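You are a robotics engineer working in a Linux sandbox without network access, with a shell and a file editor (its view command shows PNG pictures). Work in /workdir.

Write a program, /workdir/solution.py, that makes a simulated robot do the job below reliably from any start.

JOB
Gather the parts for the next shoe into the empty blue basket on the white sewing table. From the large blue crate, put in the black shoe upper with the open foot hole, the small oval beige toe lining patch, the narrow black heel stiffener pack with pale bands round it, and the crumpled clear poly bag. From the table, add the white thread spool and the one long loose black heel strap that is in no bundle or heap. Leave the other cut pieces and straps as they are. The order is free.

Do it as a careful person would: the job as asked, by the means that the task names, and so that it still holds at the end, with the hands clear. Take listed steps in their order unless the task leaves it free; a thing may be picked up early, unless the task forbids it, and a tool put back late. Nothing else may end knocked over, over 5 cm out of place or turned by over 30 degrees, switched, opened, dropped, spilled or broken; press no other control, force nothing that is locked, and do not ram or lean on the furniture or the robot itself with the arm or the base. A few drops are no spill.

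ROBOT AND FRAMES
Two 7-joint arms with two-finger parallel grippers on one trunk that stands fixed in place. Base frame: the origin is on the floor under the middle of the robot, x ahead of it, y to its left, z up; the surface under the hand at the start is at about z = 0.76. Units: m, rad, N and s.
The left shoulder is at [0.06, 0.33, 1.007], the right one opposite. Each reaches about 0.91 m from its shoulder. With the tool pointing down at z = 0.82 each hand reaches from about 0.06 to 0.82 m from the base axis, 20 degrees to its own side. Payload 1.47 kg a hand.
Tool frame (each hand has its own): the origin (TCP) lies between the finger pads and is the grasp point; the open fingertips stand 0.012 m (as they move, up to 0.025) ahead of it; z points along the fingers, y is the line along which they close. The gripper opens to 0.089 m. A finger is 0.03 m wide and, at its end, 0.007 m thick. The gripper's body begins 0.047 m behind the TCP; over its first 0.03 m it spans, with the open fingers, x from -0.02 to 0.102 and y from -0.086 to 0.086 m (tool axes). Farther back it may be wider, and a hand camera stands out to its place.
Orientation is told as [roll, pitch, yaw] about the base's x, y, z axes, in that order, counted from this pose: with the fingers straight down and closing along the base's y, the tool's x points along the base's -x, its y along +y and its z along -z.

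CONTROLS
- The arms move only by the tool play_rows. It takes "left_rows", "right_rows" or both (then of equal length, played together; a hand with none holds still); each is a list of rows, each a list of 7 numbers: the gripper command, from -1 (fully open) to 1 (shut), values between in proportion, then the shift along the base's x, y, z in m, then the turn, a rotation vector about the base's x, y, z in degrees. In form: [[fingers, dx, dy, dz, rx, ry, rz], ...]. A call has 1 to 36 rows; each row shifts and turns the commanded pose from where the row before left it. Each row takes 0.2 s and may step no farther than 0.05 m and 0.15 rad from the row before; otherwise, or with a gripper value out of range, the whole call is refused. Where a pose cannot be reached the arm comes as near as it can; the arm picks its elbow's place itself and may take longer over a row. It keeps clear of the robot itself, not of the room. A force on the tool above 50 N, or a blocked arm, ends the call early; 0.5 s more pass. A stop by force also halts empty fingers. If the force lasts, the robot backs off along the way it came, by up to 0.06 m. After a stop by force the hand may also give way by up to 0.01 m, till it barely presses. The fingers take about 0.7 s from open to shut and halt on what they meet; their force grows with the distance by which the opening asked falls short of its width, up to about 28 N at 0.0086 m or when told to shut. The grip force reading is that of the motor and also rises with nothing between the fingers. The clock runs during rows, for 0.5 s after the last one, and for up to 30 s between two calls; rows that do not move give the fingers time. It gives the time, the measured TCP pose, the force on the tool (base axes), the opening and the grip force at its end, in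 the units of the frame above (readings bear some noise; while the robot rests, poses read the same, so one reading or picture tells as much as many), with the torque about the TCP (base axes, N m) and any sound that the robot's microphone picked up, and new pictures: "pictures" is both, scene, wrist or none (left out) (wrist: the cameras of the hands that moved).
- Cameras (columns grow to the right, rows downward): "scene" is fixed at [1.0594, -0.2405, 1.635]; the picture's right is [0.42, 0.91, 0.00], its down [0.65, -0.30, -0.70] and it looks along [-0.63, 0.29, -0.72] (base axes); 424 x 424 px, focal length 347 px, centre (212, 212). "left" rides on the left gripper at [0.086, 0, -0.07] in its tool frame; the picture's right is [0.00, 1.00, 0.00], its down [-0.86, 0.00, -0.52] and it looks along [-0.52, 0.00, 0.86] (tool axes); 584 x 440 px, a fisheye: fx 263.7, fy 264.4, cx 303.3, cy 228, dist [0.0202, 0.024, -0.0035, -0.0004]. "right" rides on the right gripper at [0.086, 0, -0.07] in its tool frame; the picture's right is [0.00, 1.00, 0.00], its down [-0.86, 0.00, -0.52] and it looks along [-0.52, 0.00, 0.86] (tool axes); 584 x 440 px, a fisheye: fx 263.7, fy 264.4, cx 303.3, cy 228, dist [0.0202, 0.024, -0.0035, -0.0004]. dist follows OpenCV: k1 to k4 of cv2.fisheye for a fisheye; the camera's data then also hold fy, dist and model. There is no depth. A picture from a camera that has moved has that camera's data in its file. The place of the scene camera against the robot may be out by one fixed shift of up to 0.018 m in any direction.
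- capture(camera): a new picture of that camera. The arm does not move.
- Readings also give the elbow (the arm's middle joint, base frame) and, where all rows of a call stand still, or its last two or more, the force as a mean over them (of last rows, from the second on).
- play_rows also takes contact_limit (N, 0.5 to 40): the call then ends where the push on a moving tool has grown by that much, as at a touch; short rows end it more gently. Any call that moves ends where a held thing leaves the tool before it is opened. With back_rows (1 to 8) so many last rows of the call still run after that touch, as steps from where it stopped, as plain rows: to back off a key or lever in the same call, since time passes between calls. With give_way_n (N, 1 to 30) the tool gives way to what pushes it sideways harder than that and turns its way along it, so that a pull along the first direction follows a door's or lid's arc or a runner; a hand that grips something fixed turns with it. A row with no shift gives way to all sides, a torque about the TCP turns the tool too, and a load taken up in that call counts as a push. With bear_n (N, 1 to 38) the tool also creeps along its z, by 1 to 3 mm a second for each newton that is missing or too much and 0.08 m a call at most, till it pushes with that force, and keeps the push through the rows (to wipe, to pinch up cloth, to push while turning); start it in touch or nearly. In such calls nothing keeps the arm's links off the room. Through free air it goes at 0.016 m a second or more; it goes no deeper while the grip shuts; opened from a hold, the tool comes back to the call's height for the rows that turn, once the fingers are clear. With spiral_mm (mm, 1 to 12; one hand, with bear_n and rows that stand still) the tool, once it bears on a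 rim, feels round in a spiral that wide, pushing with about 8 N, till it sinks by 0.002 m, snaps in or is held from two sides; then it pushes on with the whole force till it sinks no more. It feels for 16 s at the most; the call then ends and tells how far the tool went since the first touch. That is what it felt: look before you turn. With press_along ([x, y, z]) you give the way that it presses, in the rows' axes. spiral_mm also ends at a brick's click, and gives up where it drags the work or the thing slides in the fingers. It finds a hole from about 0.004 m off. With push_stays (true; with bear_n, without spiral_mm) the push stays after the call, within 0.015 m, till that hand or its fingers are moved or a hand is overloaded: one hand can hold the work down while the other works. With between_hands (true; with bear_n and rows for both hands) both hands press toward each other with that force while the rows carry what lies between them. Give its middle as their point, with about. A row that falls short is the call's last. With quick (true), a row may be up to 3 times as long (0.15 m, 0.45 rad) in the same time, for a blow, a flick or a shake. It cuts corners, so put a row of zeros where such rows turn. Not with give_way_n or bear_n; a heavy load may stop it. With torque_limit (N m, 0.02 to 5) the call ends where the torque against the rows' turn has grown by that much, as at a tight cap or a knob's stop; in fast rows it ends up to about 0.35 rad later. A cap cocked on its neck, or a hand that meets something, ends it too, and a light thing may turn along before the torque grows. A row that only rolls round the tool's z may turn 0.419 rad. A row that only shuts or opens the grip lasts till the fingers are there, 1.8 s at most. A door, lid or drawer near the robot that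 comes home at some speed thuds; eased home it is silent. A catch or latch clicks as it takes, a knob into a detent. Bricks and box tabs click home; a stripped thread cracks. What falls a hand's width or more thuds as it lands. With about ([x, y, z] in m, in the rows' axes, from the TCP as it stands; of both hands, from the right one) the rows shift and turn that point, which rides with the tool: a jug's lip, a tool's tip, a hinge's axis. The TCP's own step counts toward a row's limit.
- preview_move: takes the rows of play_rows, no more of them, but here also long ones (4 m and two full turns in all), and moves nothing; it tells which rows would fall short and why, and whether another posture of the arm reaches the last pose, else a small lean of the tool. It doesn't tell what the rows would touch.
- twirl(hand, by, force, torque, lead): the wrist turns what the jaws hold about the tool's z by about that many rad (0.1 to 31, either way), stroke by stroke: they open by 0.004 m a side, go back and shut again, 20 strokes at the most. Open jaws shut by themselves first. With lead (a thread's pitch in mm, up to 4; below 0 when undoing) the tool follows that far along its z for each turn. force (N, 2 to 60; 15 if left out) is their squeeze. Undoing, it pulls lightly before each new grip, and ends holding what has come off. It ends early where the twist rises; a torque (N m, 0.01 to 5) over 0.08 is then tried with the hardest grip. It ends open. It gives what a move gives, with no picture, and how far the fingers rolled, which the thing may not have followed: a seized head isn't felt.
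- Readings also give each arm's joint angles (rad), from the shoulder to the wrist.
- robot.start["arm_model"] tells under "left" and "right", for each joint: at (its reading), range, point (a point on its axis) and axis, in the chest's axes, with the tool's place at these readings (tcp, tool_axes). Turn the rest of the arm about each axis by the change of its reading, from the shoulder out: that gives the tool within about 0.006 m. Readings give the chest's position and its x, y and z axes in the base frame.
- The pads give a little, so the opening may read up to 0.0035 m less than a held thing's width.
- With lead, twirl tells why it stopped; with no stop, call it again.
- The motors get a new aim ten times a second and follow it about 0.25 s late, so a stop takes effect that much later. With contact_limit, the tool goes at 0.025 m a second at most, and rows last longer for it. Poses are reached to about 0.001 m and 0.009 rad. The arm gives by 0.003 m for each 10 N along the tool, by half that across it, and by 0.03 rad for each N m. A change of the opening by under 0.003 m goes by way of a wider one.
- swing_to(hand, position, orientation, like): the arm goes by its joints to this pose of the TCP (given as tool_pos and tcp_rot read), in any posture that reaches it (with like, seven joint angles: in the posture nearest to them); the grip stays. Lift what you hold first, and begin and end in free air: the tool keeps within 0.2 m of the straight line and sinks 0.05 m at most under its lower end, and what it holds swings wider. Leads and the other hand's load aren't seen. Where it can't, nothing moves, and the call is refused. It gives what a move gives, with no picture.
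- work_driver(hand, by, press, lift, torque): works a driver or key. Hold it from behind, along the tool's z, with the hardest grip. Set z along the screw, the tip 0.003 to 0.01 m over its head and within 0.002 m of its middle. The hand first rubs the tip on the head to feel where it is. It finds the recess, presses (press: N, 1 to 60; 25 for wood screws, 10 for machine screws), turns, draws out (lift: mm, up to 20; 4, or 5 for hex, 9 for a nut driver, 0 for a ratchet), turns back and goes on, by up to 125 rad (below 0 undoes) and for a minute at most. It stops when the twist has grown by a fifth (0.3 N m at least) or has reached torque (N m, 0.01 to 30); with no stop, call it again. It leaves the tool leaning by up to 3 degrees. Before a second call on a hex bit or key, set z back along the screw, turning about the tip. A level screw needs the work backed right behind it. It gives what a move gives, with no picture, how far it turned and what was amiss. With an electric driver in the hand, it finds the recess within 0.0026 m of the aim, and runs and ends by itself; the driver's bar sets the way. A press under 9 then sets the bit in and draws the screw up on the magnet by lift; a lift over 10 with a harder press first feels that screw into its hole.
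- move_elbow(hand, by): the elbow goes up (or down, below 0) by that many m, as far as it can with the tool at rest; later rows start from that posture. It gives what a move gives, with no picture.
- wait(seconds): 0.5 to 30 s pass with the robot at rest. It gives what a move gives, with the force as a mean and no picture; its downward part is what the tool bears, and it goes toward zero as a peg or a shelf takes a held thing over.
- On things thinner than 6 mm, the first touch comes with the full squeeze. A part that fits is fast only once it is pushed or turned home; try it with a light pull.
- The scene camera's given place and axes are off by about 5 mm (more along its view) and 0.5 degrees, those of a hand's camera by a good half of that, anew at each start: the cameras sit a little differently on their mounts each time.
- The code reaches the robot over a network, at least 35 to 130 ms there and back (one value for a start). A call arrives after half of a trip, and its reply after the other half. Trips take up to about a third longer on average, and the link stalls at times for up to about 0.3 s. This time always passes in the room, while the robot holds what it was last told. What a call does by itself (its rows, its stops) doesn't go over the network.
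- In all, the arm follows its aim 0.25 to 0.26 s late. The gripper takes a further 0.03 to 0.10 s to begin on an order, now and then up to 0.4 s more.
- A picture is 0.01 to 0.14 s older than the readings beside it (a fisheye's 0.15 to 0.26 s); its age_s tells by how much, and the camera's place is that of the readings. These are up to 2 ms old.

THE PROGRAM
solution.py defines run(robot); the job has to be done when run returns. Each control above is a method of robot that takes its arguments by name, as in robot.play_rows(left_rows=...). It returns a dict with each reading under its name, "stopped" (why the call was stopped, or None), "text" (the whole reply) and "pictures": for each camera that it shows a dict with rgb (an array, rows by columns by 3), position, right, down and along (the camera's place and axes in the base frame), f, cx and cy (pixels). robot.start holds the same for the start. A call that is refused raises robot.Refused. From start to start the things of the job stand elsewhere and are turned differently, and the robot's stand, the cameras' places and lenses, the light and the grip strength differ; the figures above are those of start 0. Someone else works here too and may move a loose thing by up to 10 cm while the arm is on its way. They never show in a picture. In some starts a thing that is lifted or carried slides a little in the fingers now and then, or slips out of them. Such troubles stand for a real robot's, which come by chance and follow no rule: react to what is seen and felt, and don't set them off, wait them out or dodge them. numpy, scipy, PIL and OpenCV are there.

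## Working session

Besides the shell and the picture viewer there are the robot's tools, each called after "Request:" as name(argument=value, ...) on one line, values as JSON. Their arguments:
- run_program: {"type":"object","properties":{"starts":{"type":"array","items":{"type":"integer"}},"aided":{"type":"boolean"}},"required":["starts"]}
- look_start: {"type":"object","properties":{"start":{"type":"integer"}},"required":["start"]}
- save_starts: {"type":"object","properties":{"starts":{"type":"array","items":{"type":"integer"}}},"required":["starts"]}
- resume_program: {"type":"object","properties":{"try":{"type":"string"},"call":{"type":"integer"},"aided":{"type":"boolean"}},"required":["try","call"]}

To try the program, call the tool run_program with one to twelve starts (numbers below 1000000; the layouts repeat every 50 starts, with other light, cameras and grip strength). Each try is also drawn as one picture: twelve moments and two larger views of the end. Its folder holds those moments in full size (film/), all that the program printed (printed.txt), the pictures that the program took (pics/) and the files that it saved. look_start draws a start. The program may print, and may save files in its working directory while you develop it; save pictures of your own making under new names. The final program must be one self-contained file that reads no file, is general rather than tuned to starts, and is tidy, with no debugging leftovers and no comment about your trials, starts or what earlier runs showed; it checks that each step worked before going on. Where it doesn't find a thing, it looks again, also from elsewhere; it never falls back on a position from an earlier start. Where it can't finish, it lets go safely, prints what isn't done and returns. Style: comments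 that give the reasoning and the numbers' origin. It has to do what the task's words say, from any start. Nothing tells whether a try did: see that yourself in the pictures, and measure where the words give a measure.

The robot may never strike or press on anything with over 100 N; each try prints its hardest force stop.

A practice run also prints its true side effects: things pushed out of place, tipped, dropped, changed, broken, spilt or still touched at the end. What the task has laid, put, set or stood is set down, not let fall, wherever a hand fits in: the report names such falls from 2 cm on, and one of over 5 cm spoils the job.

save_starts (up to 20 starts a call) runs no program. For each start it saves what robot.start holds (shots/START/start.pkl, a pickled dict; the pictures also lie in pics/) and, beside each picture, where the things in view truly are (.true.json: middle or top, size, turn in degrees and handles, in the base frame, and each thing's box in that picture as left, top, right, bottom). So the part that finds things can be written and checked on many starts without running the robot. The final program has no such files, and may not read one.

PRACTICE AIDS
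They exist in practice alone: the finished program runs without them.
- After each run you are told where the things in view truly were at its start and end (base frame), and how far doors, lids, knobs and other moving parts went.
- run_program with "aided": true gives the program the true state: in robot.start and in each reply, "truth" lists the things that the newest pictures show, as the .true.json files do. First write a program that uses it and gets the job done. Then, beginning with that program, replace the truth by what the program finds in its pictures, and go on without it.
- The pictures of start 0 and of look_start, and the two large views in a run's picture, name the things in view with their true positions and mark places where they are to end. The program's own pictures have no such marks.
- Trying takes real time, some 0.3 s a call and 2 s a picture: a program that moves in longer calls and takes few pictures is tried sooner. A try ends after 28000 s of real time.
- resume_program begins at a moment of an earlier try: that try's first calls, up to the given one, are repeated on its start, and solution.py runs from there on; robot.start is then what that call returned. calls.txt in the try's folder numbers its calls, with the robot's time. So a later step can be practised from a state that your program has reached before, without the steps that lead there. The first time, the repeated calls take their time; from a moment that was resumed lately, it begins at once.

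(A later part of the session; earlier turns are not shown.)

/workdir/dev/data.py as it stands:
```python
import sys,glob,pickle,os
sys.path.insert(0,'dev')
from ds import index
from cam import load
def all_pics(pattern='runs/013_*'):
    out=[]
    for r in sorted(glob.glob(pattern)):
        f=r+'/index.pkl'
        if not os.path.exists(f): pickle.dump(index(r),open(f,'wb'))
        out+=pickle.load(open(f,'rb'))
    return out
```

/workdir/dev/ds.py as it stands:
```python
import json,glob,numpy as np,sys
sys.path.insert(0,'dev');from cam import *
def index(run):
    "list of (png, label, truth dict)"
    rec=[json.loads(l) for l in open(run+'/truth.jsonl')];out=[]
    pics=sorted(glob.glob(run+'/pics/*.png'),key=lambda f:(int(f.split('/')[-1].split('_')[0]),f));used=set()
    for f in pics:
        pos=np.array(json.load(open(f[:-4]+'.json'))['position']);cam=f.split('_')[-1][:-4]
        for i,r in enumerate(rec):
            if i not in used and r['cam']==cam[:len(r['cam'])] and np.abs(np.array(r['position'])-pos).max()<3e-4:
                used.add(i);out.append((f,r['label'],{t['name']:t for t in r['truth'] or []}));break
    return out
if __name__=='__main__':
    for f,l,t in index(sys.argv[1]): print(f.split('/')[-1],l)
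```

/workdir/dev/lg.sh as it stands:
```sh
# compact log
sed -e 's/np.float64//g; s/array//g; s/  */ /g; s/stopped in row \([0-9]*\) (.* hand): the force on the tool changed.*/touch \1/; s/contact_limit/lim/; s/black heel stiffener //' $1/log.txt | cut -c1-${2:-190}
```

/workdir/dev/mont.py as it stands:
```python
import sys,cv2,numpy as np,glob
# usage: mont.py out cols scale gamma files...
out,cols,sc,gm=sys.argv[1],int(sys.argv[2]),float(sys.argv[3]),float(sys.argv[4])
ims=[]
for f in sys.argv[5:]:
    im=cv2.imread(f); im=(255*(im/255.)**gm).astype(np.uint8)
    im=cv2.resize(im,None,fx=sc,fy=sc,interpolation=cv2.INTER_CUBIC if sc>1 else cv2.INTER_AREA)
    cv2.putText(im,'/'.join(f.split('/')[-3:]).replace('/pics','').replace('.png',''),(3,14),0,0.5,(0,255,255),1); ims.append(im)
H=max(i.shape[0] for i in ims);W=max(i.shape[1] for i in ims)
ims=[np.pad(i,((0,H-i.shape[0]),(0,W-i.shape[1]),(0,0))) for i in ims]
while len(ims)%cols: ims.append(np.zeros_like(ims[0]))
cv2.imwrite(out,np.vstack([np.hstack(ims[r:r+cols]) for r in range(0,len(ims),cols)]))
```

Request:
run_program(starts=[103,111,112,116,117,119,120,123], aided=true)

```text
start 103: the program ran to its end; ended at 514 s after 257 calls; force stops 0; side effects: none; picture: runs/027_start103/film.png
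truly, at the start (base frame, m): shoe upper middle [0.586, 0.403, 0.674]; blue basket middle [0.464, -0.059, 0.813], turned -3.0 degrees; toe lining patch middle [0.698, 0.194, 0.719]; black heel stiffener pack middle [0.729, 0.197, 0.689], turned -90.0 degrees; empty poly bag middle [0.83, 0.28, 0.676]; white thread spool middle [0.766, -0.023, 0.786], turned -13.0 degrees; long loose heel strap middle [0.666, -0.054, 0.762]
truly, at the end (base frame, m): shoe upper middle [0.548, 0.027, 0.795]; blue basket middle [0.491, -0.058, 0.813], turned -2.0 degrees; black heel stiffener pack middle [0.463, -0.005, 0.795], turned -83.0 degrees; empty poly bag middle [0.44, -0.088, 0.78]; white thread spool middle [0.593, -0.027, 0.79], turned 28.0 degrees; long loose heel strap middle [0.693, -0.05, 0.762]; pink-lined heel strap middle [0.782, -0.119, 0.778]; pink-lined heel strap middle [0.782, -0.101, 0.773]; pink-lined heel strap middle [0.785, -0.103, 0.776]; pink-lined heel strap middle [0.782, -0.105, 0.77]; pink-lined heel strap middle [0.785, -0.116, 0.773]; banded heel strap middle [0.783, -0.101, 0.767]; pink-lined heel strap middle [0.779, -0.103, 0.762]; banded heel strap middle [0.77, -0.193, 0.773]; banded heel strap middle [0.793, -0.115, 0.776]; pink-lined heel strap middle [0.792, -0.131, 0.778]
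truly, parts that move: pre-tension knob turns from -60 (shut) to 60 (open) degrees: 0 at the start, 0 to 0 on the way, 0 at the end; thread tension knob turns from -60 (shut) to 60 (open) degrees: 0 at the start, 0 to 0 on the way, 0 at the end; presser lifter turns from 0 (shut) to 60 (open) degrees: -0 at the start, -0 to -0 on the way, -0 at the end; eye guard turns from 0 (shut) to 80 (open) degrees: 0 at the start, 0 to 0 on the way, 0 at the end; presser roller turns from 0 (shut) to 360 (open) degrees: 0 at the start, 0 to 0 on the way, 0 at the end
long loose heel strap: it is caught in the basket
toe lining patch: dropped on purpose
toe lining patch: it was not found
shoe upper: stopped in row 1 (left hand): the held thing left the tool; the commanded pose is now the measured one
shoe upper: it was not found
empty poly bag: dropped on purpose
long loose heel strap: the fingers are empty
long loose heel strap: the fingers are empty
long loose heel strap: the fingers are empty
long loose heel strap: the fingers are empty
Not seen in the basket: long loose heel strap, toe lining patch, shoe upper
wall 1256

start 111: the program ran to its end; ended at 627 s after 323 calls; force stops 0; side effects: none; picture: runs/027_start111/film.png
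truly, at the start (base frame, m): shoe upper middle [0.536, 0.403, 0.674]; blue basket middle [0.375, -0.235, 0.813], turned -87.0 degrees; toe lining patch middle [0.648, 0.194, 0.719]; black heel stiffener pack middle [0.679, 0.197, 0.689], turned -90.0 degrees; empty poly bag middle [0.78, 0.28, 0.676]; white thread spool middle [0.581, -0.111, 0.786], turned 59.0 degrees; long loose heel strap middle [0.616, -0.054, 0.761]
truly, at the end (base frame, m): shoe upper middle [0.467, 0.142, 0.731]; blue basket middle [0.375, -0.235, 0.813], turned -87.0 degrees; toe lining patch middle [0.546, 0.178, 0.687]; black heel stiffener pack middle [0.337, -0.2, 0.794], turned -177.0 degrees; empty poly bag middle [0.682, 0.108, 0.751]; white thread spool middle [0.337, -0.339, 0.79], turned 78.0 degrees; long loose heel strap middle [0.44, -0.184, 0.767]; pre-tension knob middle [0.654, -0.477, 1.115], turned to 0.0 degrees (shut -60.0, open 60.0); stitch length dial middle [0.66, -0.62, 1.112], turned to 0.0 degrees (shut -60.0, open 60.0); presser lifter middle [0.633, -0.508, 1.034], turned to -0.0 degrees (shut 0.0, open 60.0); thread tension knob middle [0.651, -0.478, 1.062], turned to 0.0 degrees (shut -60.0, open 60.0); eye guard middle [0.673, -0.413, 0.988], turned to 0.0 degrees (shut 0.0, open 80.0); speed dial middle [0.633, -0.712, 0.981], turned to -60.0 degrees (shut -60.0, open 60.0); strap snippet middle [0.631, -0.38, 0.761]; presser roller middle [0.722, -0.406, 0.944], turned to 0.0 degrees (shut 0.0, open 360.0); strap snippet middle [0.624, -0.404, 0.761]
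truly, parts that move: pre-tension knob turns from -60 (shut) to 60 (open) degrees: 0 at the start, 0 to 0 on the way, 0 at the end; stitch length dial turns from -60 (shut) to 60 (open) degrees: 0 at the start, 0 to 0 on the way, 0 at the end; presser lifter turns from 0 (shut) to 60 (open) degrees: -0 at the start, -0 to -0 on the way, -0 at the end; thread tension knob turns from -60 (shut) to 60 (open) degrees: 0 at the start, 0 to 0 on the way, 0 at the end; green sew key slides from 0 (shut) to 2 (open) mm: -0 at the start, -0 to -0 on the way, -0 at the end; counter reset key slides from 0 (shut) to 2 (open) mm: -0 at the start, -0 to -0 on the way, -0 at the end; speed dial turns from -60 (shut) to 60 (open) degrees: -60 at the start, -60 to -60 on the way, -60 at the end; yellow lamp key slides from 0 (shut) to 2 (open) mm: -0 at the start, -0 to -0 on the way, -0 at the end
long loose heel strap: dropped on purpose
toe lining patch: dropped on purpose
toe lining patch: it was not found
shoe upper: dropped on purpose
shoe upper: the fingers are empty
shoe upper: it was not found
black heel stiffener pack: a finger met something on the way down
empty poly bag: dropped on purpose
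empty poly bag: no arm can take it from there to the basket
empty poly bag: no arm can take it from there to the basket
empty poly bag: no arm can take it from there to the basket
empty poly bag: no arm can take it from there to the basket
empty poly bag: no arm can take it from there to the basket
empty poly bag: no arm can take it from there to the basket
empty poly bag: no arm can take it from there to the basket
Not seen in the basket: toe lining patch, shoe upper, empty poly bag
wall 1275

start 112: the program ran to its end; ended at 564 s after 282 calls; force stops 0; side effects: none; picture: runs/027_start112/film.png
truly, at the start (base frame, m): shoe upper middle [0.536, 0.503, 0.674]; blue basket middle [0.359, -0.067, 0.813], turned -103.0 degrees; toe lining patch middle [0.648, 0.294, 0.719]; black heel stiffener pack middle [0.679, 0.297, 0.689], turned -90.0 degrees; empty poly bag middle [0.78, 0.38, 0.676]; white thread spool middle [0.724, 0.093, 0.786], turned 176.0 degrees; long loose heel strap middle [0.616, 0.046, 0.761]; eye guard middle [0.673, -0.313, 0.988], turned to 0.0 degrees (shut 0.0, open 80.0); pre-tension knob middle [0.654, -0.377, 1.115], turned to 0.0 degrees (shut -60.0, open 60.0); needle bar middle [0.722, -0.312, 1.016], slid to 0.0 (shut 0.0, open 0.032); thread tension knob middle [0.651, -0.378, 1.062], turned to 0.0 degrees (shut -60.0, open 60.0); presser bar middle [0.738, -0.304, 0.994], slid to -0.0 (shut 0.0, open 0.013); presser roller middle [0.722, -0.306, 0.944], turned to 0.0 degrees (shut 0.0, open 360.0); presser lifter middle [0.633, -0.408, 1.034], turned to -0.0 degrees (shut 0.0, open 60.0); pink-lined heel strap middle [0.732, -0.019, 0.778]; pink-lined heel strap middle [0.732, -0.001, 0.773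]
truly, at the end (base frame, m): shoe upper middle [0.503, 0.433, 0.675]; blue basket middle [0.36, -0.069, 0.813], turned -103.0 degrees; toe lining patch middle [0.406, -0.063, 0.773]; black heel stiffener pack middle [0.334, -0.024, 0.796], turned 168.0 degrees; empty poly bag middle [0.558, 0.233, 0.751]; white thread spool middle [0.304, -0.159, 0.79], turned 157.0 degrees; long loose heel strap middle [0.355, -0.096, 0.769]; pre-tension knob middle [0.654, -0.377, 1.115], turned to 0.0 degrees (shut -60.0, open 60.0); cut quarter piece middle [0.71, 0.54, 0.662]; cut quarter piece middle [0.715, 0.53, 0.66]; cut quarter piece middle [0.675, 0.55, 0.661]; presser lifter middle [0.633, -0.408, 1.034], turned to -0.0 degrees (shut 0.0, open 60.0); thread tension knob middle [0.651, -0.378, 1.062], turned to 0.0 degrees (shut -60.0, open 60.0); red basket middle [0.988, 0.424, 0.829], turned -27.0 degrees; cut quarter piece middle [0.69, 0.59, 0.664]; cut quarter piece middle [0.71, 0.6, 0.661]
truly, parts that move: eye guard turns from 0 (shut) to 80 (open) degrees: 0 at the start, 0 to 0 on the way, 0 at the end; pre-tension knob turns from -60 (shut) to 60 (open) degrees: 0 at the start, 0 to 0 on the way, 0 at the end; needle bar slides from 0 (shut) to 32 (open) mm: 0 at the start, 0 to 0 on the way, 0 at the end; thread tension knob turns from -60 (shut) to 60 (open) degrees: 0 at the start, 0 to 0 on the way, 0 at the end; presser bar slides from 0 (shut) to 13 (open) mm: -0 at the start, -0 to -0 on the way, -0 at the end; presser roller turns from 0 (shut) to 360 (open) degrees: 0 at the start, 0 to 0 on the way, 0 at the end; presser lifter turns from 0 (shut) to 60 (open) degrees: -0 at the start, -0 to -0 on the way, -0 at the end; stitch length dial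 turns from -60 (shut) to 60 (open) degrees: 0 at the start, 0 to 0 on the way, 0 at the end
long loose heel strap: dropped on purpose
toe lining patch: dropped on purpose
toe lining patch: the fingers are empty
shoe upper: stopped in row 1 (left hand): the held thing left the tool; the commanded pose is now the measured one
shoe upper: it was not found
empty poly bag: dropped on purpose
empty poly bag: no arm can take it from there to the basket
empty poly bag: no arm can take it from there to the basket
empty poly bag: no arm can take it from there to the basket
Not seen in the basket: shoe upper, empty poly bag
wall 1242

start 116: the program ran to its end; ended at 714 s after 381 calls; force stops 0; side effects: none; picture: runs/027_start116/film.png
truly, at the start (base frame, m): shoe upper middle [0.536, 0.454, 0.674]; blue basket middle [0.331, -0.112, 0.813], turned 80.0 degrees; toe lining patch middle [0.648, 0.244, 0.719]; black heel stiffener pack middle [0.679, 0.247, 0.689], turned -90.0 degrees; empty poly bag middle [0.78, 0.33, 0.676]; white thread spool middle [0.571, -0.013, 0.789], turned 157.0 degrees; long loose heel strap middle [0.615, -0.003, 0.761]; eye guard middle [0.674, -0.362, 0.988], turned to 0.0 degrees (shut 0.0, open 80.0); thread tension knob middle [0.651, -0.428, 1.062], turned to 0.0 degrees (shut -60.0, open 60.0); needle bar middle [0.722, -0.362, 1.016], slid to 0.0 (shut 0.0, open 0.032)
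truly, at the end (base frame, m): shoe upper middle [0.443, 0.203, 0.734]; blue basket middle [0.331, -0.113, 0.813], turned 80.0 degrees; toe lining patch middle [0.492, 0.065, 0.763]; black heel stiffener pack middle [0.304, -0.07, 0.794], turned 170.0 degrees; empty poly bag middle [0.495, 0.155, 0.754]; white thread spool middle [0.282, -0.205, 0.79], turned -123.0 degrees; long loose heel strap middle [0.51, -0.103, 0.768]; pre-tension knob middle [0.654, -0.427, 1.115], turned to 0.0 degrees (shut -60.0, open 60.0); presser lifter middle [0.633, -0.458, 1.034], turned to -0.0 degrees (shut 0.0, open 60.0); thread tension knob middle [0.651, -0.428, 1.062], turned to 0.0 degrees (shut -60.0, open 60.0); eye guard middle [0.674, -0.362, 0.988], turned to 0.0 degrees (shut 0.0, open 80.0)
truly, parts that move: eye guard turns from 0 (shut) to 80 (open) degrees: 0 at the start, 0 to 0 on the way, 0 at the end; thread tension knob turns from -60 (shut) to 60 (open) degrees: 0 at the start, 0 to 0 on the way, 0 at the end; needle bar slides from 0 (shut) to 32 (open) mm: 0 at the start, 0 to 0 on the way, 0 at the end; presser lifter turns from 0 (shut) to 60 (open) degrees: -0 at the start, -0 to -0 on the way, -0 at the end; stitch length dial turns from -60 (shut) to 60 (open) degrees: 0 at the start, 0 to 0 on the way, 0 at the end; green sew key slides from 0 (shut) to 2 (open) mm: -0 at the start, -0 to -0 on the way, -0 at the end; pre-tension knob turns from -60 (shut) to 60 (open) degrees: 0 at the start, 0 to 0 on the way, 0 at the end; presser roller turns from 0 (shut) to 360 (open) degrees: 0 at the start, 0 to 0 on the way, 0 at the end
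long loose heel strap: dropped on purpose
long loose heel strap: no arm can take it from there to the basket
long loose heel strap: no arm can take it from there to the basket
long loose heel strap: no arm can take it from there to the basket
toe lining patch: dropped on purpose
toe lining patch: no arm can take it from there to the basket
toe lining patch: no arm can take it from there to the basket
toe lining patch: no arm can take it from there to the basket
shoe upper: dropped on purpose
shoe upper: it was not found
empty poly bag: dropped on purpose
empty poly bag: no arm can take it from there to the basket
empty poly bag: no arm can take it from there to the basket
empty poly bag: no arm can take it from there to the basket
white thread spool: the fingers are empty
white thread spool: the fingers are empty
white thread spool: the fingers are empty
white thread spool: the fingers are empty
long loose heel strap: no arm can take it from there to the basket
long loose heel strap: no arm can take it from there to the basket
long loose heel strap: no arm can take it from there to the basket
long loose heel strap: no arm can take it from there to the basket
toe lining patch: no arm can take it from there to the basket
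toe lining patch: no arm can take it from there to the basket
toe lining patch: no arm can take it from there to the basket
toe lining patch: no arm can take it from there to the basket
Not seen in the basket: white thread spool, long loose heel strap, toe lining patch, shoe upper, empty poly bag
wall 1507

start 117: the program ran to its end; ended at 521 s after 265 calls; force stops 0; side effects: none; picture: runs/027_start117/film.png
truly, at the start (base frame, m): shoe upper middle [0.536, 0.453, 0.674]; blue basket middle [0.363, -0.247, 0.813], turned -15.0 degrees; toe lining patch middle [0.648, 0.244, 0.719]; black heel stiffener pack middle [0.679, 0.247, 0.689], turned -90.0 degrees; empty poly bag middle [0.78, 0.33, 0.676]; white thread spool middle [0.581, 0.034, 0.786], turned -102.0 degrees; long loose heel strap middle [0.616, -0.004, 0.761]
truly, at the end (base frame, m): shoe upper middle [0.419, 0.046, 0.776]; blue basket middle [0.363, -0.247, 0.813], turned -15.0 degrees; toe lining patch middle [0.542, 0.158, 0.738]; black heel stiffener pack middle [0.339, -0.202, 0.794], turned -105.0 degrees; empty poly bag middle [0.321, -0.276, 0.787]; white thread spool middle [0.458, -0.238, 0.79], turned 178.0 degrees; long loose heel strap middle [0.52, -0.111, 0.763]; stitch length dial middle [0.66, -0.57, 1.112], turned to 0.0 degrees (shut -60.0, open 60.0); eye guard middle [0.673, -0.363, 0.988], turned to 0.0 degrees (shut 0.0, open 80.0); thread tension knob middle [0.651, -0.428, 1.062], turned to 0.0 degrees (shut -60.0, open 60.0); pre-tension knob middle [0.654, -0.427, 1.115], turned to 0.0 degrees (shut -60.0, open 60.0); presser lifter middle [0.633, -0.458, 1.034], turned to -0.0 degrees (shut 0.0, open 60.0); green sew key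 middle [0.639, -0.651, 1.032], slid to -0.0 (shut 0.0, open 0.002); counter reset key middle [0.639, -0.683, 1.032], slid to -0.0 (shut 0.0, open 0.002); speed dial middle [0.633, -0.662, 0.981], turned to -60.0 degrees (shut -60.0, open 60.0); presser roller middle [0.722, -0.356, 0.944], turned to 0.0 degrees (shut 0.0, open 360.0)
truly, parts that move: stitch length dial turns from -60 (shut) to 60 (open) degrees: 0 at the start, 0 to 0 on the way, 0 at the end; pre-tension knob turns from -60 (shut) to 60 (open) degrees: 0 at the start, 0 to 0 on the way, 0 at the end; presser lifter turns from 0 (shut) to 60 (open) degrees: -0 at the start, -0 to -0 on the way, -0 at the end; green sew key slides from 0 (shut) to 2 (open) mm: -0 at the start, -0 to -0 on the way, -0 at the end; counter reset key slides from 0 (shut) to 2 (open) mm: -0 at the start, -0 to -0 on the way, -0 at the end; thread tension knob turns from -60 (shut) to 60 (open) degrees: 0 at the start, 0 to 0 on the way, 0 at the end; yellow lamp key slides from 0 (shut) to 2 (open) mm: -0 at the start, -0 to -0 on the way, -0 at the end; speed dial turns from -60 (shut) to 60 (open) degrees: -60 at the start, -60 to -60 on the way, -60 at the end
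long loose heel strap: dropped on purpose
long loose heel strap: no arm can take it from there to the basket
long loose heel strap: no arm can take it from there to the basket
long loose heel strap: no arm can take it from there to the basket
toe lining patch: dropped on purpose
toe lining patch: it was not found
shoe upper: stopped in row 1 (left hand): the held thing left the tool; the commanded pose is now the measured one
shoe upper: it was not found
empty poly bag: dropped on purpose
long loose heel strap: no arm can take it from there to the basket
long loose heel strap: no arm can take it from there to the basket
long loose heel strap: no arm can take it from there to the basket
long loose heel strap: no arm can take it from there to the basket
Not seen in the basket: long loose heel strap, toe lining patch, shoe upper
wall 1212

start 119: the program ran to its end; ended at 678 s after 334 calls; force stops 0; side effects: none; picture: runs/027_start119/film.png
truly, at the start (base frame, m): shoe upper middle [0.536, 0.403, 0.674]; blue basket middle [0.338, -0.067, 0.813], turned -86.0 degrees; toe lining patch middle [0.648, 0.194, 0.719]; black heel stiffener pack middle [0.679, 0.197, 0.689], turned -90.0 degrees; empty poly bag middle [0.78, 0.28, 0.676]; white thread spool middle [0.592, -0.015, 0.786], turned 161.0 degrees; long loose heel strap middle [0.616, -0.054, 0.761]
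truly, at the end (base frame, m): shoe upper middle [0.518, 0.346, 0.674]; blue basket middle [0.336, -0.066, 0.813], turned -85.0 degrees; toe lining patch middle [0.547, 0.208, 0.661]; black heel stiffener pack middle [0.278, -0.03, 0.794], turned -177.0 degrees; empty poly bag middle [0.366, -0.048, 0.784]; white thread spool middle [0.311, -0.17, 0.79], turned -99.0 degrees; long loose heel strap middle [0.401, -0.058, 0.772]; cut quarter piece middle [0.71, 0.44, 0.662]; cut quarter piece middle [0.715, 0.43, 0.66]; cut quarter piece middle [0.675, 0.45, 0.661]; red basket middle [0.988, 0.324, 0.829], turned -27.0 degrees; cut quarter piece middle [0.69, 0.49, 0.664]; cut quarter piece middle [0.71, 0.5, 0.661]; black insole board pack middle [0.626, 0.4, 0.617], turned -90.0 degrees; presser lifter middle [0.633, -0.508, 1.034], turned to -0.0 degrees (shut 0.0, open 60.0); cut quarter piece middle [0.68, 0.52, 0.66]
truly, parts that move: pre-tension knob turns from -60 (shut) to 60 (open) degrees: 0 at the start, 0 to 0 on the way, 0 at the end; thread tension knob turns from -60 (shut) to 60 (open) degrees: 0 at the start, 0 to 0 on the way, 0 at the end; presser lifter turns from 0 (shut) to 60 (open) degrees: -0 at the start, -0 to -0 on the way, -0 at the end; eye guard turns from 0 (shut) to 80 (open) degrees: 0 at the start, 0 to 0 on the way, 0 at the end; needle bar slides from 0 (shut) to 32 (open) mm: 0 at the start, 0 to 0 on the way, 0 at the end; presser roller turns from 0 (shut) to 360 (open) degrees: 0 at the start, 0 to 0 on the way, 0 at the end
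long loose heel strap: dropped on purpose
long loose heel strap: it was not found
toe lining patch: dropped on purpose
toe lining patch: the fingers are empty
shoe upper: dropped on purpose
shoe upper: it was not found
black heel stiffener pack: a finger met something on the way down
empty poly bag: dropped on purpose
Not seen in the basket: long loose heel strap, toe lining patch, shoe upper
wall 1578

start 120: the program ran to its end; ended at 411 s after 200 calls; force stops 0; side effects: vamp beige on the floor; picture: runs/027_start120/film.png
truly, at the start (base frame, m): shoe upper middle [0.536, 0.503, 0.674]; blue basket middle [0.347, -0.023, 0.813], turned 92.0 degrees; toe lining patch middle [0.648, 0.294, 0.719]; black heel stiffener pack middle [0.679, 0.297, 0.689], turned -90.0 degrees; empty poly bag middle [0.78, 0.38, 0.676]; white thread spool middle [0.563, 0.039, 0.789], turned -8.0 degrees; long loose heel strap middle [0.616, 0.046, 0.761]
truly, at the end (base frame, m): shoe upper middle [0.393, 0.005, 0.786]; blue basket middle [0.347, -0.023, 0.813], turned 92.0 degrees; black heel stiffener pack middle [0.313, 0.017, 0.795], turned -177.0 degrees; empty poly bag middle [0.381, 0.037, 0.802]; white thread spool middle [0.319, -0.126, 0.79], turned 71.0 degrees; pre-tension knob middle [0.654, -0.377, 1.115], turned to 0.0 degrees (shut -60.0, open 60.0); cut quarter piece middle [0.71, 0.54, 0.662]; cut quarter piece middle [0.715, 0.53, 0.66]; cut quarter piece middle [0.675, 0.55, 0.661]; red basket middle [0.988, 0.424, 0.829], turned -27.0 degrees; cut quarter piece middle [0.69, 0.59, 0.664]; thread tension knob middle [0.651, -0.378, 1.062], turned to 0.0 degrees (shut -60.0, open 60.0); presser lifter middle [0.633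, -0.408, 1.034], turned to -0.0 degrees (shut 0.0, open 60.0); cut quarter piece middle [0.71, 0.6, 0.661]; black insole board pack middle [0.626, 0.5, 0.617], turned -90.0 degrees; cut quarter piece middle [0.68, 0.62, 0.66]
truly, parts that move: pre-tension knob turns from -60 (shut) to 60 (open) degrees: 0 at the start, 0 to 0 on the way, 0 at the end; thread tension knob turns from -60 (shut) to 60 (open) degrees: 0 at the start, 0 to 0 on the way, 0 at the end; presser lifter turns from 0 (shut) to 60 (open) degrees: -0 at the start, -0 to -0 on the way, -0 at the end; stitch length dial turns from -60 (shut) to 60 (open) degrees: 0 at the start, 0 to 0 on the way, 0 at the end; eye guard turns from 0 (shut) to 80 (open) degrees: 0 at the start, 0 to 0 on the way, 0 at the end; presser roller turns from 0 (shut) to 360 (open) degrees: 0 at the start, 0 to 0 on the way, 0 at the end
long loose heel strap: dropped on purpose
toe lining patch: dropped on purpose
toe lining patch: it was not found
shoe upper: dropped on purpose
empty poly bag: dropped on purpose
Not seen in the basket: toe lining patch
wall 1170

start 123: the program ran to its end; ended at 435 s after 224 calls; force stops 0; side effects: none; picture: runs/027_start123/film.png
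truly, at the start (base frame, m): shoe upper middle [0.536, 0.454, 0.674]; blue basket middle [0.328, -0.139, 0.813], turned -97.0 degrees; toe lining patch middle [0.648, 0.244, 0.719]; black heel stiffener pack middle [0.679, 0.247, 0.689], turned -90.0 degrees; empty poly bag middle [0.78, 0.33, 0.676]; white thread spool middle [0.576, 0.007, 0.788], turned -94.0 degrees; long loose heel strap middle [0.615, -0.005, 0.761]
truly, at the end (base frame, m): shoe upper middle [0.473, 0.29, 0.701]; blue basket middle [0.328, -0.139, 0.813], turned -97.0 degrees; toe lining patch middle [0.528, 0.179, 0.733]; black heel stiffener pack middle [0.296, -0.107, 0.794], turned 174.0 degrees; empty poly bag middle [0.403, -0.073, 0.788]; white thread spool middle [0.284, -0.234, 0.79], turned -14.0 degrees; long loose heel strap middle [0.364, -0.13, 0.768]; cut quarter piece middle [0.71, 0.49, 0.662]; cut quarter piece middle [0.715, 0.48, 0.66]; cut quarter piece middle [0.675, 0.5, 0.661]; pre-tension knob middle [0.654, -0.427, 1.115], turned to 0.0 degrees (shut -60.0, open 60.0); presser lifter middle [0.633, -0.458, 1.034], turned to -0.0 degrees (shut 0.0, open 60.0); cut quarter piece middle [0.69, 0.54, 0.664]; red basket middle [0.988, 0.374, 0.829], turned -27.0 degrees; thread tension knob middle [0.651, -0.428, 1.062], turned to 0.0 degrees (shut -60.0, open 60.0); cut quarter piece middle [0.71, 0.55, 0.661]
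truly, parts that move: pre-tension knob turns from -60 (shut) to 60 (open) degrees: 0 at the start, 0 to 0 on the way, 0 at the end; presser lifter turns from 0 (shut) to 60 (open) degrees: -0 at the start, -0 to -0 on the way, -0 at the end; thread tension knob turns from -60 (shut) to 60 (open) degrees: 0 at the start, 0 to 0 on the way, 0 at the end; stitch length dial turns from -60 (shut) to 60 (open) degrees: 0 at the start, 0 to 0 on the way, 0 at the end; green sew key slides from 0 (shut) to 2 (open) mm: -0 at the start, -0 to -0 on the way, -0 at the end; eye guard turns from 0 (shut) to 80 (open) degrees: 0 at the start, 0 to 0 on the way, 0 at the end; counter reset key slides from 0 (shut) to 2 (open) mm: -0 at the start, -0 to -0 on the way, -0 at the end; presser roller turns from 0 (shut) to 360 (open) degrees: 0 at the start, 0 to 0 on the way, 0 at the end
long loose heel strap: dropped on purpose
toe lining patch: dropped on purpose
toe lining patch: it was not found
shoe upper: dropped on purpose
shoe upper: it was not found
empty poly bag: dropped on purpose
Not seen in the basket: toe lining patch, shoe upper
wall 1096
```

```bash
cd /workdir && for s in 103 112 117; do sh dev/lg.sh runs/027_start$s 150 | sed 's/ q \[.*\]//' | grep -B4 "held thing" | head -6; echo; done; grep -h "held thing\|fingers are empty" runs/0{08,09,10,11,12,13,18}_*/printed.txt | cut -c1-70 | sort | uniq -c; ls -d runs/0{08,09,10,11,12,13,18}_* | wc -l
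```

```text
      2 <run_path>.Setback: stopped in row 1 (left hand): the held thing left 
      1 <run_path>.Setback: stopped in row 2 (left hand): the held thing left 
      2 <run_path>.Setback: stopped in row 3 (left hand): the held thing left 
      1 black heel stiffener pack: stopped in row 27 (left hand): the held thi
      1 black heel stiffener pack: stopped in row 5 (left hand): the held thin
      1 black heel stiffener pack: stopped in row 7 (left hand): the held thin
      4 empty poly bag: stopped in row 1 (left hand): the held thing left the 
      1 empty poly bag: the fingers are empty
      1 long loose heel strap: stopped in row 15 (right hand): the held thing 
      1 long loose heel strap: stopped in row 18 (right hand): the held thing 
      1 long loose heel strap: stopped in row 6 (right hand): the held thing l
      3 toe lining patch: the fingers are empty
      2 white thread spool: the fingers are empty
38
```

```bash
cd /workdir && cat > dev/after.py <<'EOF'
"first search picture after each drop"
import sys;sys.path.insert(0,'dev')
from data import *
key=sys.argv[1];out=[]
for r in sorted(glob.glob(sys.argv[2])):
    A=[(p,l) for p,l,t in all_pics(r) if 'scene' not in p];state=0
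    for p,l in A:
        if state==0 and l.startswith('close') and key in l: state=1
        elif state==1 and l=='check': state=2
        elif state==2 and l.startswith('search'):
            if key in l: out.append(p)
            break
print(' '.join(out))
EOF
python3 dev/mont.py viz/m.png 4 0.66 0.7 $(python3 dev/after.py patch 'runs/027_*') $(python3 dev/after.py upper 'runs/027_*')
```

```text
(no output)
```

View /workdir/viz/m.png

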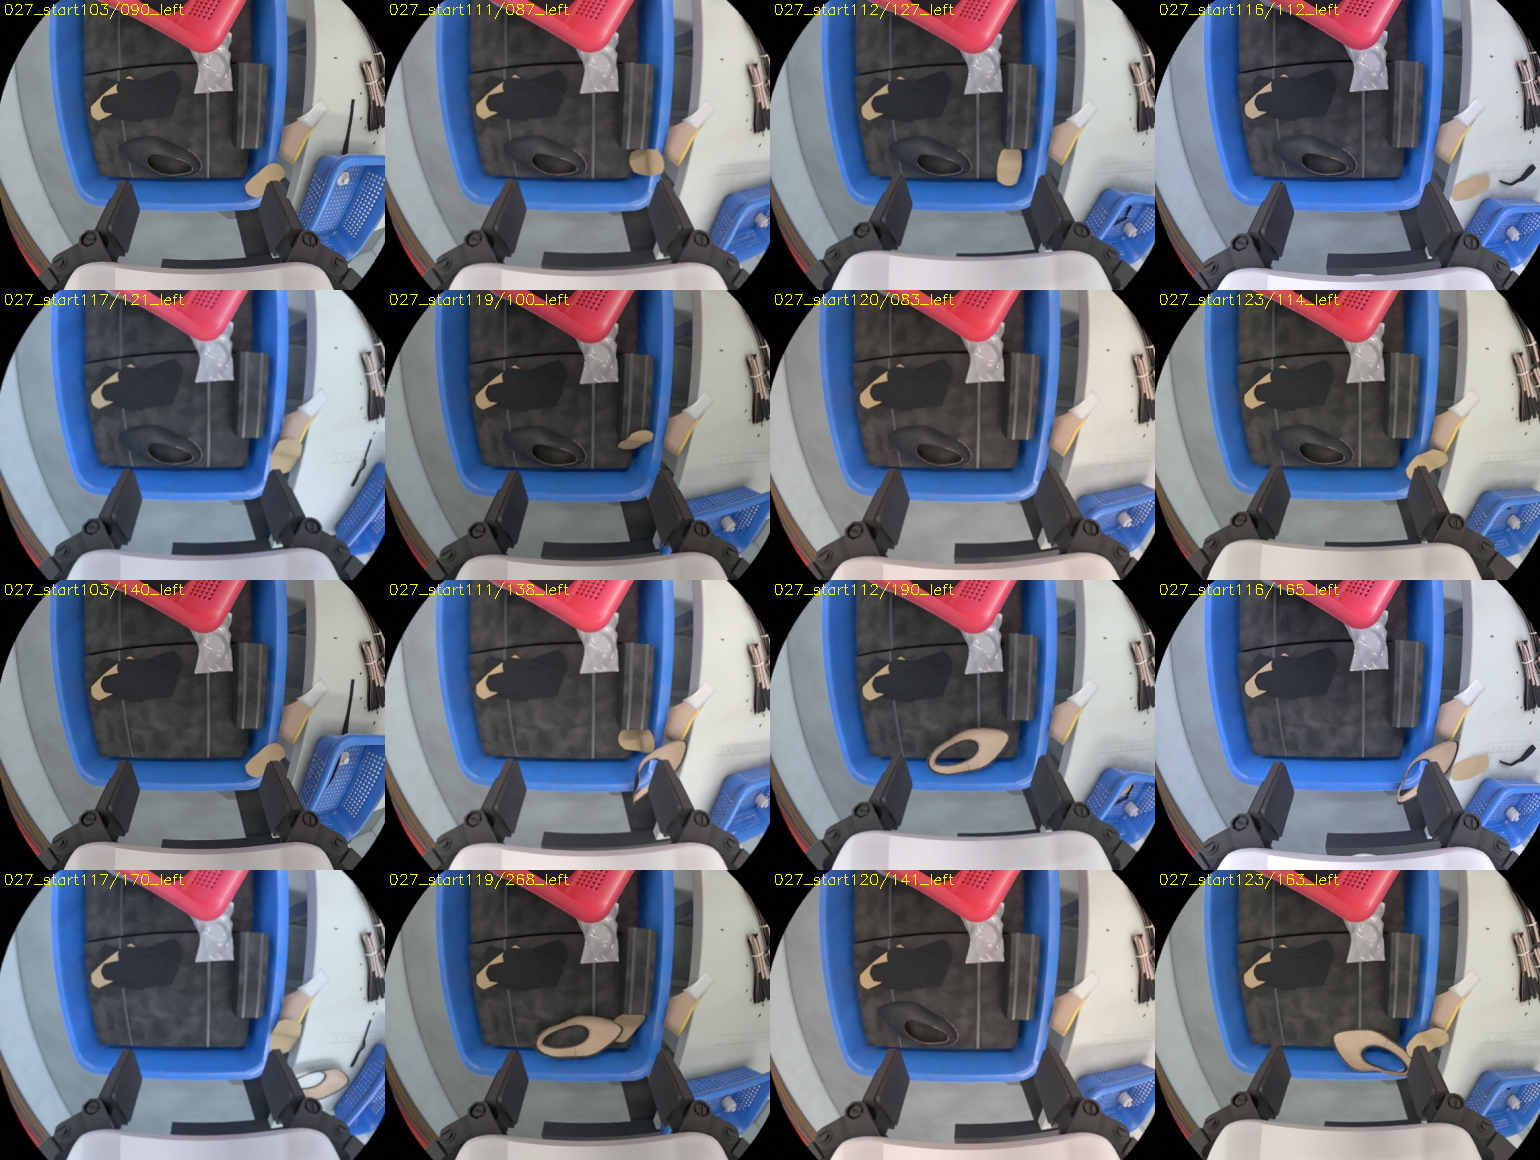

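```bash
cd /workdir && ls && wc -l src/*.py && cat mk.sh && cat src/a_head.py src/b_arm.py
```

```text
dev
mk.sh
mk0.sh
pics
runs
shots
solution.py
src
start0
viz
   79 src/a_head.py
  206 src/b_arm.py
  115 src/c_room.py
  157 src/d1_pictures.py
   47 src/d2_furniture.py
  189 src/d3_finders.py
   60 src/e_parts.py
  104 src/f_plan.py
  275 src/g_job.py
 1232 total
cat src/a_head.py src/b_arm.py src/c_room.py src/d*.py src/e_parts.py src/f_plan.py src/g_job.py dev/spy.py $1 > solution.py
"""Gather the six parts for the next shoe into the blue basket on the sewing table.

Each part goes through the same steps: find it with a hand camera, choose an arm, a grip and
a place in the basket that leave the hand clear of the walls, look once more from just above
it, take it, set it down by touch, and check in a picture that it lies in the basket. One arm
works at a time; the other stands aside and watches the basket, which is light and may move.

Lengths are in m, angles in rad, places in the robot's base frame. The sizes of the parts and
the furniture are measured ones; where they stand is always taken from the pictures.
"""
from dataclasses import dataclass

import cv2
import numpy as np
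from scipy import ndimage, optimize
from scipy.spatial.transform import Rotation

TABLE_Z = 0.76
BASKET_FLOOR_Z, BASKET_RIM_Z = 0.765, 0.867
BASKET_FLOOR, BASKET_MOUTH, BASKET_RIM = (0.1375, 0.0975), (0.165, 0.125), (0.183, 0.143)  # half sizes
CRATE_FLOOR_Z, CRATE_RIM_Z = 0.659, 0.722  # its floor is the top of the boards stacked in it
CRATE_SIZE = (0.78, 0.568)
CRATE_WALL = 0.037  # width of the crate's rim
ON_RIM = (CRATE_RIM_Z - CRATE_FLOOR_Z) / 2  # by which a thing's middle is raised with one end on that rim
RED_TOP_Z = 0.825  # the red basket that leans over the crate's far end

RIGHT_SIDE = np.array([0.45, -0.15]), 0.35  # middle and reach of the search for the basket
SAFE_Z = 1.0  # the fingertips pass 0.06 over the basket's rim even where a swing sinks by 0.05
OPEN = 0.089
DEG = np.pi / 180
UP = np.array([0.0, 0.0, 1.0])
DOWN = np.diag([-1.0, 1.0, -1.0])  # tool axes at roll = pitch = yaw = 0


class Setback(Exception):
    """A step did not work; the part is looked for again."""


class DeadEnd(Setback):
    """Trying again right away would not help."""


class OutOfReach(Setback):
    """The arm cannot get there this way."""


def heading(angle):
    """Level unit vector(s) at this angle from the base's x."""
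    return np.stack([np.cos(angle), np.sin(angle)], -1)


def with_z(xy, z):
    xy = np.asarray(xy, float)
    return np.concatenate([xy, np.broadcast_to(z, xy.shape[:-1])[..., None]], -1)


def steps(limit, step):
    """From -limit to limit."""
    return np.arange(-limit, limit + step / 2, step)


def rotation(vector):
    return Rotation.from_rotvec(vector).as_matrix()


def about_z(angle):
    return rotation(np.multiply.outer(angle, UP))


def placed(uv, centre, angle):
    """Level points of a thing's own axes in the base frame."""
    return centre + np.asarray(uv) @ about_z(angle)[:2, :2].T


def tool_axes(yaw, pitch=0.0):
    """Fingers down; a positive pitch swings their tips toward the side of the hand's camera."""
    return about_z(yaw) @ rotation(np.multiply.outer(pitch, [0.0, 1.0, 0.0])) @ DOWN


# ---------------------------------------------------------------------------------- the arms

def fingertip(gap):
    """How far the fingertips stand ahead of the TCP; measured by touching the table."""
    return float(np.interp(gap, [0, 0.02, 0.04, 0.06, OPEN], [0.0244, 0.0255, 0.024, 0.021, 0.0144]))


def hand_points(gap):
    """Points on the outside of the hand, in tool axes."""
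    def box(xs, ys, zs):
        return np.stack(np.meshgrid(xs, ys, zs), -1).reshape(-1, 3)

    def both(y):
        return [-y, y]

    # The fingertips are meant to touch what the part lies on, so their last 0.015 is left out.
    knuckle = np.interp(gap, [0, 0.04, OPEN], [0.052, 0.072, 0.086])
    behind = np.interp(gap, [0, 0.04, OPEN], [0.04, 0.047, 0.06])
    return np.vstack([
        box(both(0.015), both(gap / 2 + 0.008), [fingertip(gap) - 0.015]),
        box(both(0.015), both(gap / 2 + 0.022), [-0.015]),
        box(both(0.018), both(knuckle - 0.012), [0.015 - behind]),
        box(both(0.018), both(knuckle), [-behind]),
        box([-0.02, 0.033], [-0.052, 0, 0.052], [-0.047, -0.1]),  # body
        box([0.071, 0.104], both(0.017), [-0.052, -0.09]),  # camera
        box([-0.057], both(0.022), [-0.078, -0.115]),  # connector box opposite the camera
        box(both(0.04), both(0.04), [-0.15, -0.2])])  # wrist


class Arm:
    """One arm. Rows count from the commanded pose, so that is what p and axes hold."""

    # From arm_model: joint 6 lies 0.247 behind the TCP and 0.076 beside the tool's axis, and
    # at most 0.649 from the shoulder. The last 0.014 is spared: a straight elbow is slow.
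    WRIST_BACK, WRIST_ASIDE, STRETCH = 0.247, 0.076, 0.635
    # Joint 7 ends 5 degrees short of where the camera points at the arm's own shoulder.
    TWIST_MARGIN = 18 * DEG

    def __init__(self, robot, name):
        self.robot, self.name = robot, name
        self.side = 1 if name == "left" else -1
        self.shoulder = np.add(robot.start["chest position"], robot.start["arm_model"][name]["point"][0])
        self.camera = Camera()
        self.reply = robot.start
        self.fingers = -1.0
        self.take_measured_pose()

    def call(self, control, **arguments):
        try:
            self.reply = control(**arguments)
        except self.robot.Refused as refusal:
            raise OutOfReach(refusal) from refusal

    def reading(self, what):
        return self.reply[f"{self.name}_{what}"]

    def take_measured_pose(self):
        self.p = np.array(self.reading("tool_pos"), float)
        self.axes = Rotation.from_euler("xyz", self.reading("tcp_rot")).as_matrix() @ DOWN

    def bearing(self, p):
        return np.arctan2(p[..., 1] - self.shoulder[1], p[..., 0] - self.shoulder[0])

    def twist(self, p, axes):
        """The hand's yaw counted from the stop of joint 7: 0 to 2 pi."""
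        turn = axes @ DOWN
        yaw = np.arctan2(turn[..., 1, 0] - turn[..., 0, 1], turn[..., 0, 0] + turn[..., 1, 1])
        return (yaw - self.bearing(p)) % (2 * np.pi)

    def can_twist(self, p, axes):
        return np.abs(self.twist(p, axes) - np.pi) < np.pi - self.TWIST_MARGIN

    def can_stretch(self, p, axes):
        z = axes[..., 2]
        wrist = p - self.WRIST_BACK * z - self.shoulder
        along = (wrist * z).sum(-1)
        across = np.linalg.norm(wrist - along[..., None] * z, axis=-1)
        return np.hypot(across - self.WRIST_ASIDE, along) <= self.STRETCH

    def leaned(self, p, axes):
        """The axes with the fingers swung outward just enough to reach p, and by how much."""
        hinge = with_z(heading(self.bearing(p) - np.pi / 2), 0.0)
        lean = np.zeros(p.shape[:-1])
        new = axes
        for _ in range(25):
            short = ~self.can_stretch(p, new)
            if not short.any():
                break
            lean = lean + short * 2 * DEG
            new = rotation(hinge * lean[..., None]) @ axes
        return new, lean

    def play(self, rows, **options):
        """Play rows. True if they were ended by a touch that was asked for, or while pressing;
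        other stops are setbacks."""
        for first in range(0, len(rows), 36):
            part = np.array(rows[first:first + 36], float)
            self.call(self.robot.play_rows, **{f"{self.name}_rows": part.tolist()}, **options)
            stopped = self.reply["stopped"]
            short = "out of reach" in self.reply["text"]
            if stopped or short or "bear_n" in options:
                self.take_measured_pose()
            else:
                for row in part:
                    self.p = self.p + row[1:4]
                    self.axes = rotation(row[4:] * DEG) @ self.axes
            if stopped and ("contact_limit" in options or "bear_n" in options):
                return True
            if short:
                raise OutOfReach("a pose was out of reach")
            if stopped:
                raise Setback(stopped)
        return False

    def rows_through(self, poses, step):
        """Rows along straight lines. The hand turns the way round that spares joint 7's stop."""
        def split(p, axes):
            twist = self.twist(p, axes)
            tilt = axes @ DOWN @ about_z(-twist - self.bearing(p))
            return np.r_[p, twist, Rotation.from_matrix(tilt).as_rotvec()]

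        rows, p, axes = [], self.p, self.axes
        for goal in poses:
            start, end = split(p, axes), split(*goal)
            change, way = end - start, np.linspace(start, end, 21)
            # The yaw changes fastest where the way passes nearest to the shoulder.
            turn = 20 * np.abs(np.diff(way[:, 3] + self.bearing(way))).max() + np.linalg.norm(change[4:])
            count = int(np.ceil(max(np.linalg.norm(change[:3]) / step, turn / 0.12) - 1e-3))
            for state in np.linspace(start, end, count + 1)[1:]:
                new = rotation(state[4:]) @ tool_axes(state[3] + self.bearing(state))
                turned = Rotation.from_matrix(new @ axes.T).as_rotvec()
                rows.append([self.fingers, *(state[:3] - p), *(turned / DEG)])
                p, axes = state[:3], new
        return rows

    def move(self, *poses, step=0.04):
        """Go through these (position, axes), leaning where the arm is too short for them."""
        self.play(self.rows_through([(p, self.leaned(p, axes)[0]) for p, axes in poses], step))

    def reach(self, p, axes):
        """Take the empty hand there. Rows let the elbow drift round till a joint is at its
        stop, while a swing puts it back, so the swing is the first choice."""
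        try:
            self.swing(with_z(p[:2], max(p[2], SAFE_Z)), axes)
        except OutOfReach:
            self.glide(with_z(p[:2], max(p[2], SAFE_Z)), axes)
        self.move((p, axes))

    def carry(self, p, axes):
        """Take a load there: in straight lines if the arm can, since they shake it least."""
        try:
            self.glide(p, axes)
        except OutOfReach:
            self.swing(p + 0.05 * UP, axes)
            self.move((p, axes))

    def glide(self, p, axes):
        """Up to that height, and across."""
        self.move((with_z(self.p[:2], max(self.p[2], p[2])), self.axes), (p, axes))

    def swing(self, p, axes):
        """Go by the joints, by way of a pose near the trunk: a wide arc meets the sewing machine."""
        if self.p[2] < SAFE_Z - 0.005:
            self.move((with_z(self.p[:2], SAFE_Z), self.axes))
        if abs(self.bearing(p) - self.bearing(self.p)) > 30 * DEG:
            far = max(p, self.p, key=lambda q: np.linalg.norm((q - self.shoulder)[:2]))
            near = with_z(self.shoulder[:2] + 0.35 * heading(self.bearing(far)), SAFE_Z + 0.08)
            if np.linalg.norm((far - self.shoulder)[:2]) > 0.45:
                self.swing_once(near, tool_axes(self.bearing(near) + np.pi))
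        self.swing_once(p, axes)

    def swing_once(self, p, axes):
        """It ends in the elbow-up posture, in which the arm lies in one upright plane."""
        axes = self.leaned(p, axes)[0]
        like = [-self.side * self.bearing(p), 0.3, 0.0, 1.7, 0.0, 1.2, self.twist(p, axes) - np.pi]
        self.call(self.robot.swing_to, hand=self.name, position=p.tolist(), like=[float(q) for q in like],
                  orientation=Rotation.from_matrix(axes @ DOWN).as_euler("xyz").tolist())
        self.take_measured_pose()
        if self.reply["stopped"]:
            raise Setback(self.reply["stopped"])
        self.p, self.axes = p, axes

    def is_over(self, pose):
        """Whether the hand stands above this pose, to within 0.03 and 25 degrees."""
        return (np.linalg.norm((self.p - pose.p)[:2]) < 0.03
                and np.trace(self.axes @ pose.axes.T) > 1 + 2 * np.cos(25 * DEG))

    def lower(self, z, limit):
        """Go straight down, slowly, to this height or till the hand feels limit N."""
        goal = with_z(self.p[:2], z)
        return self.play(self.rows_through([(goal, self.axes)], 0.005), contact_limit=limit)

    def set_gap(self, gap):
        """The fingers go there during the next rows."""
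        self.fingers = 1 - 2 * gap / OPEN

    def grip(self, gap, rows=1, **options):
        self.set_gap(gap)
        return self.play([[self.fingers, 0, 0, 0, 0, 0, 0]] * rows, **options)

    def look(self):
        """A picture at rest: a fisheye's is up to 0.26 s old and the arm follows 0.26 s late."""
        self.play([[self.fingers, 0, 0, 0, 0, 0, 0]], pictures="wrist")
        return self.camera.picture(self.reply["pictures"][self.name])
```

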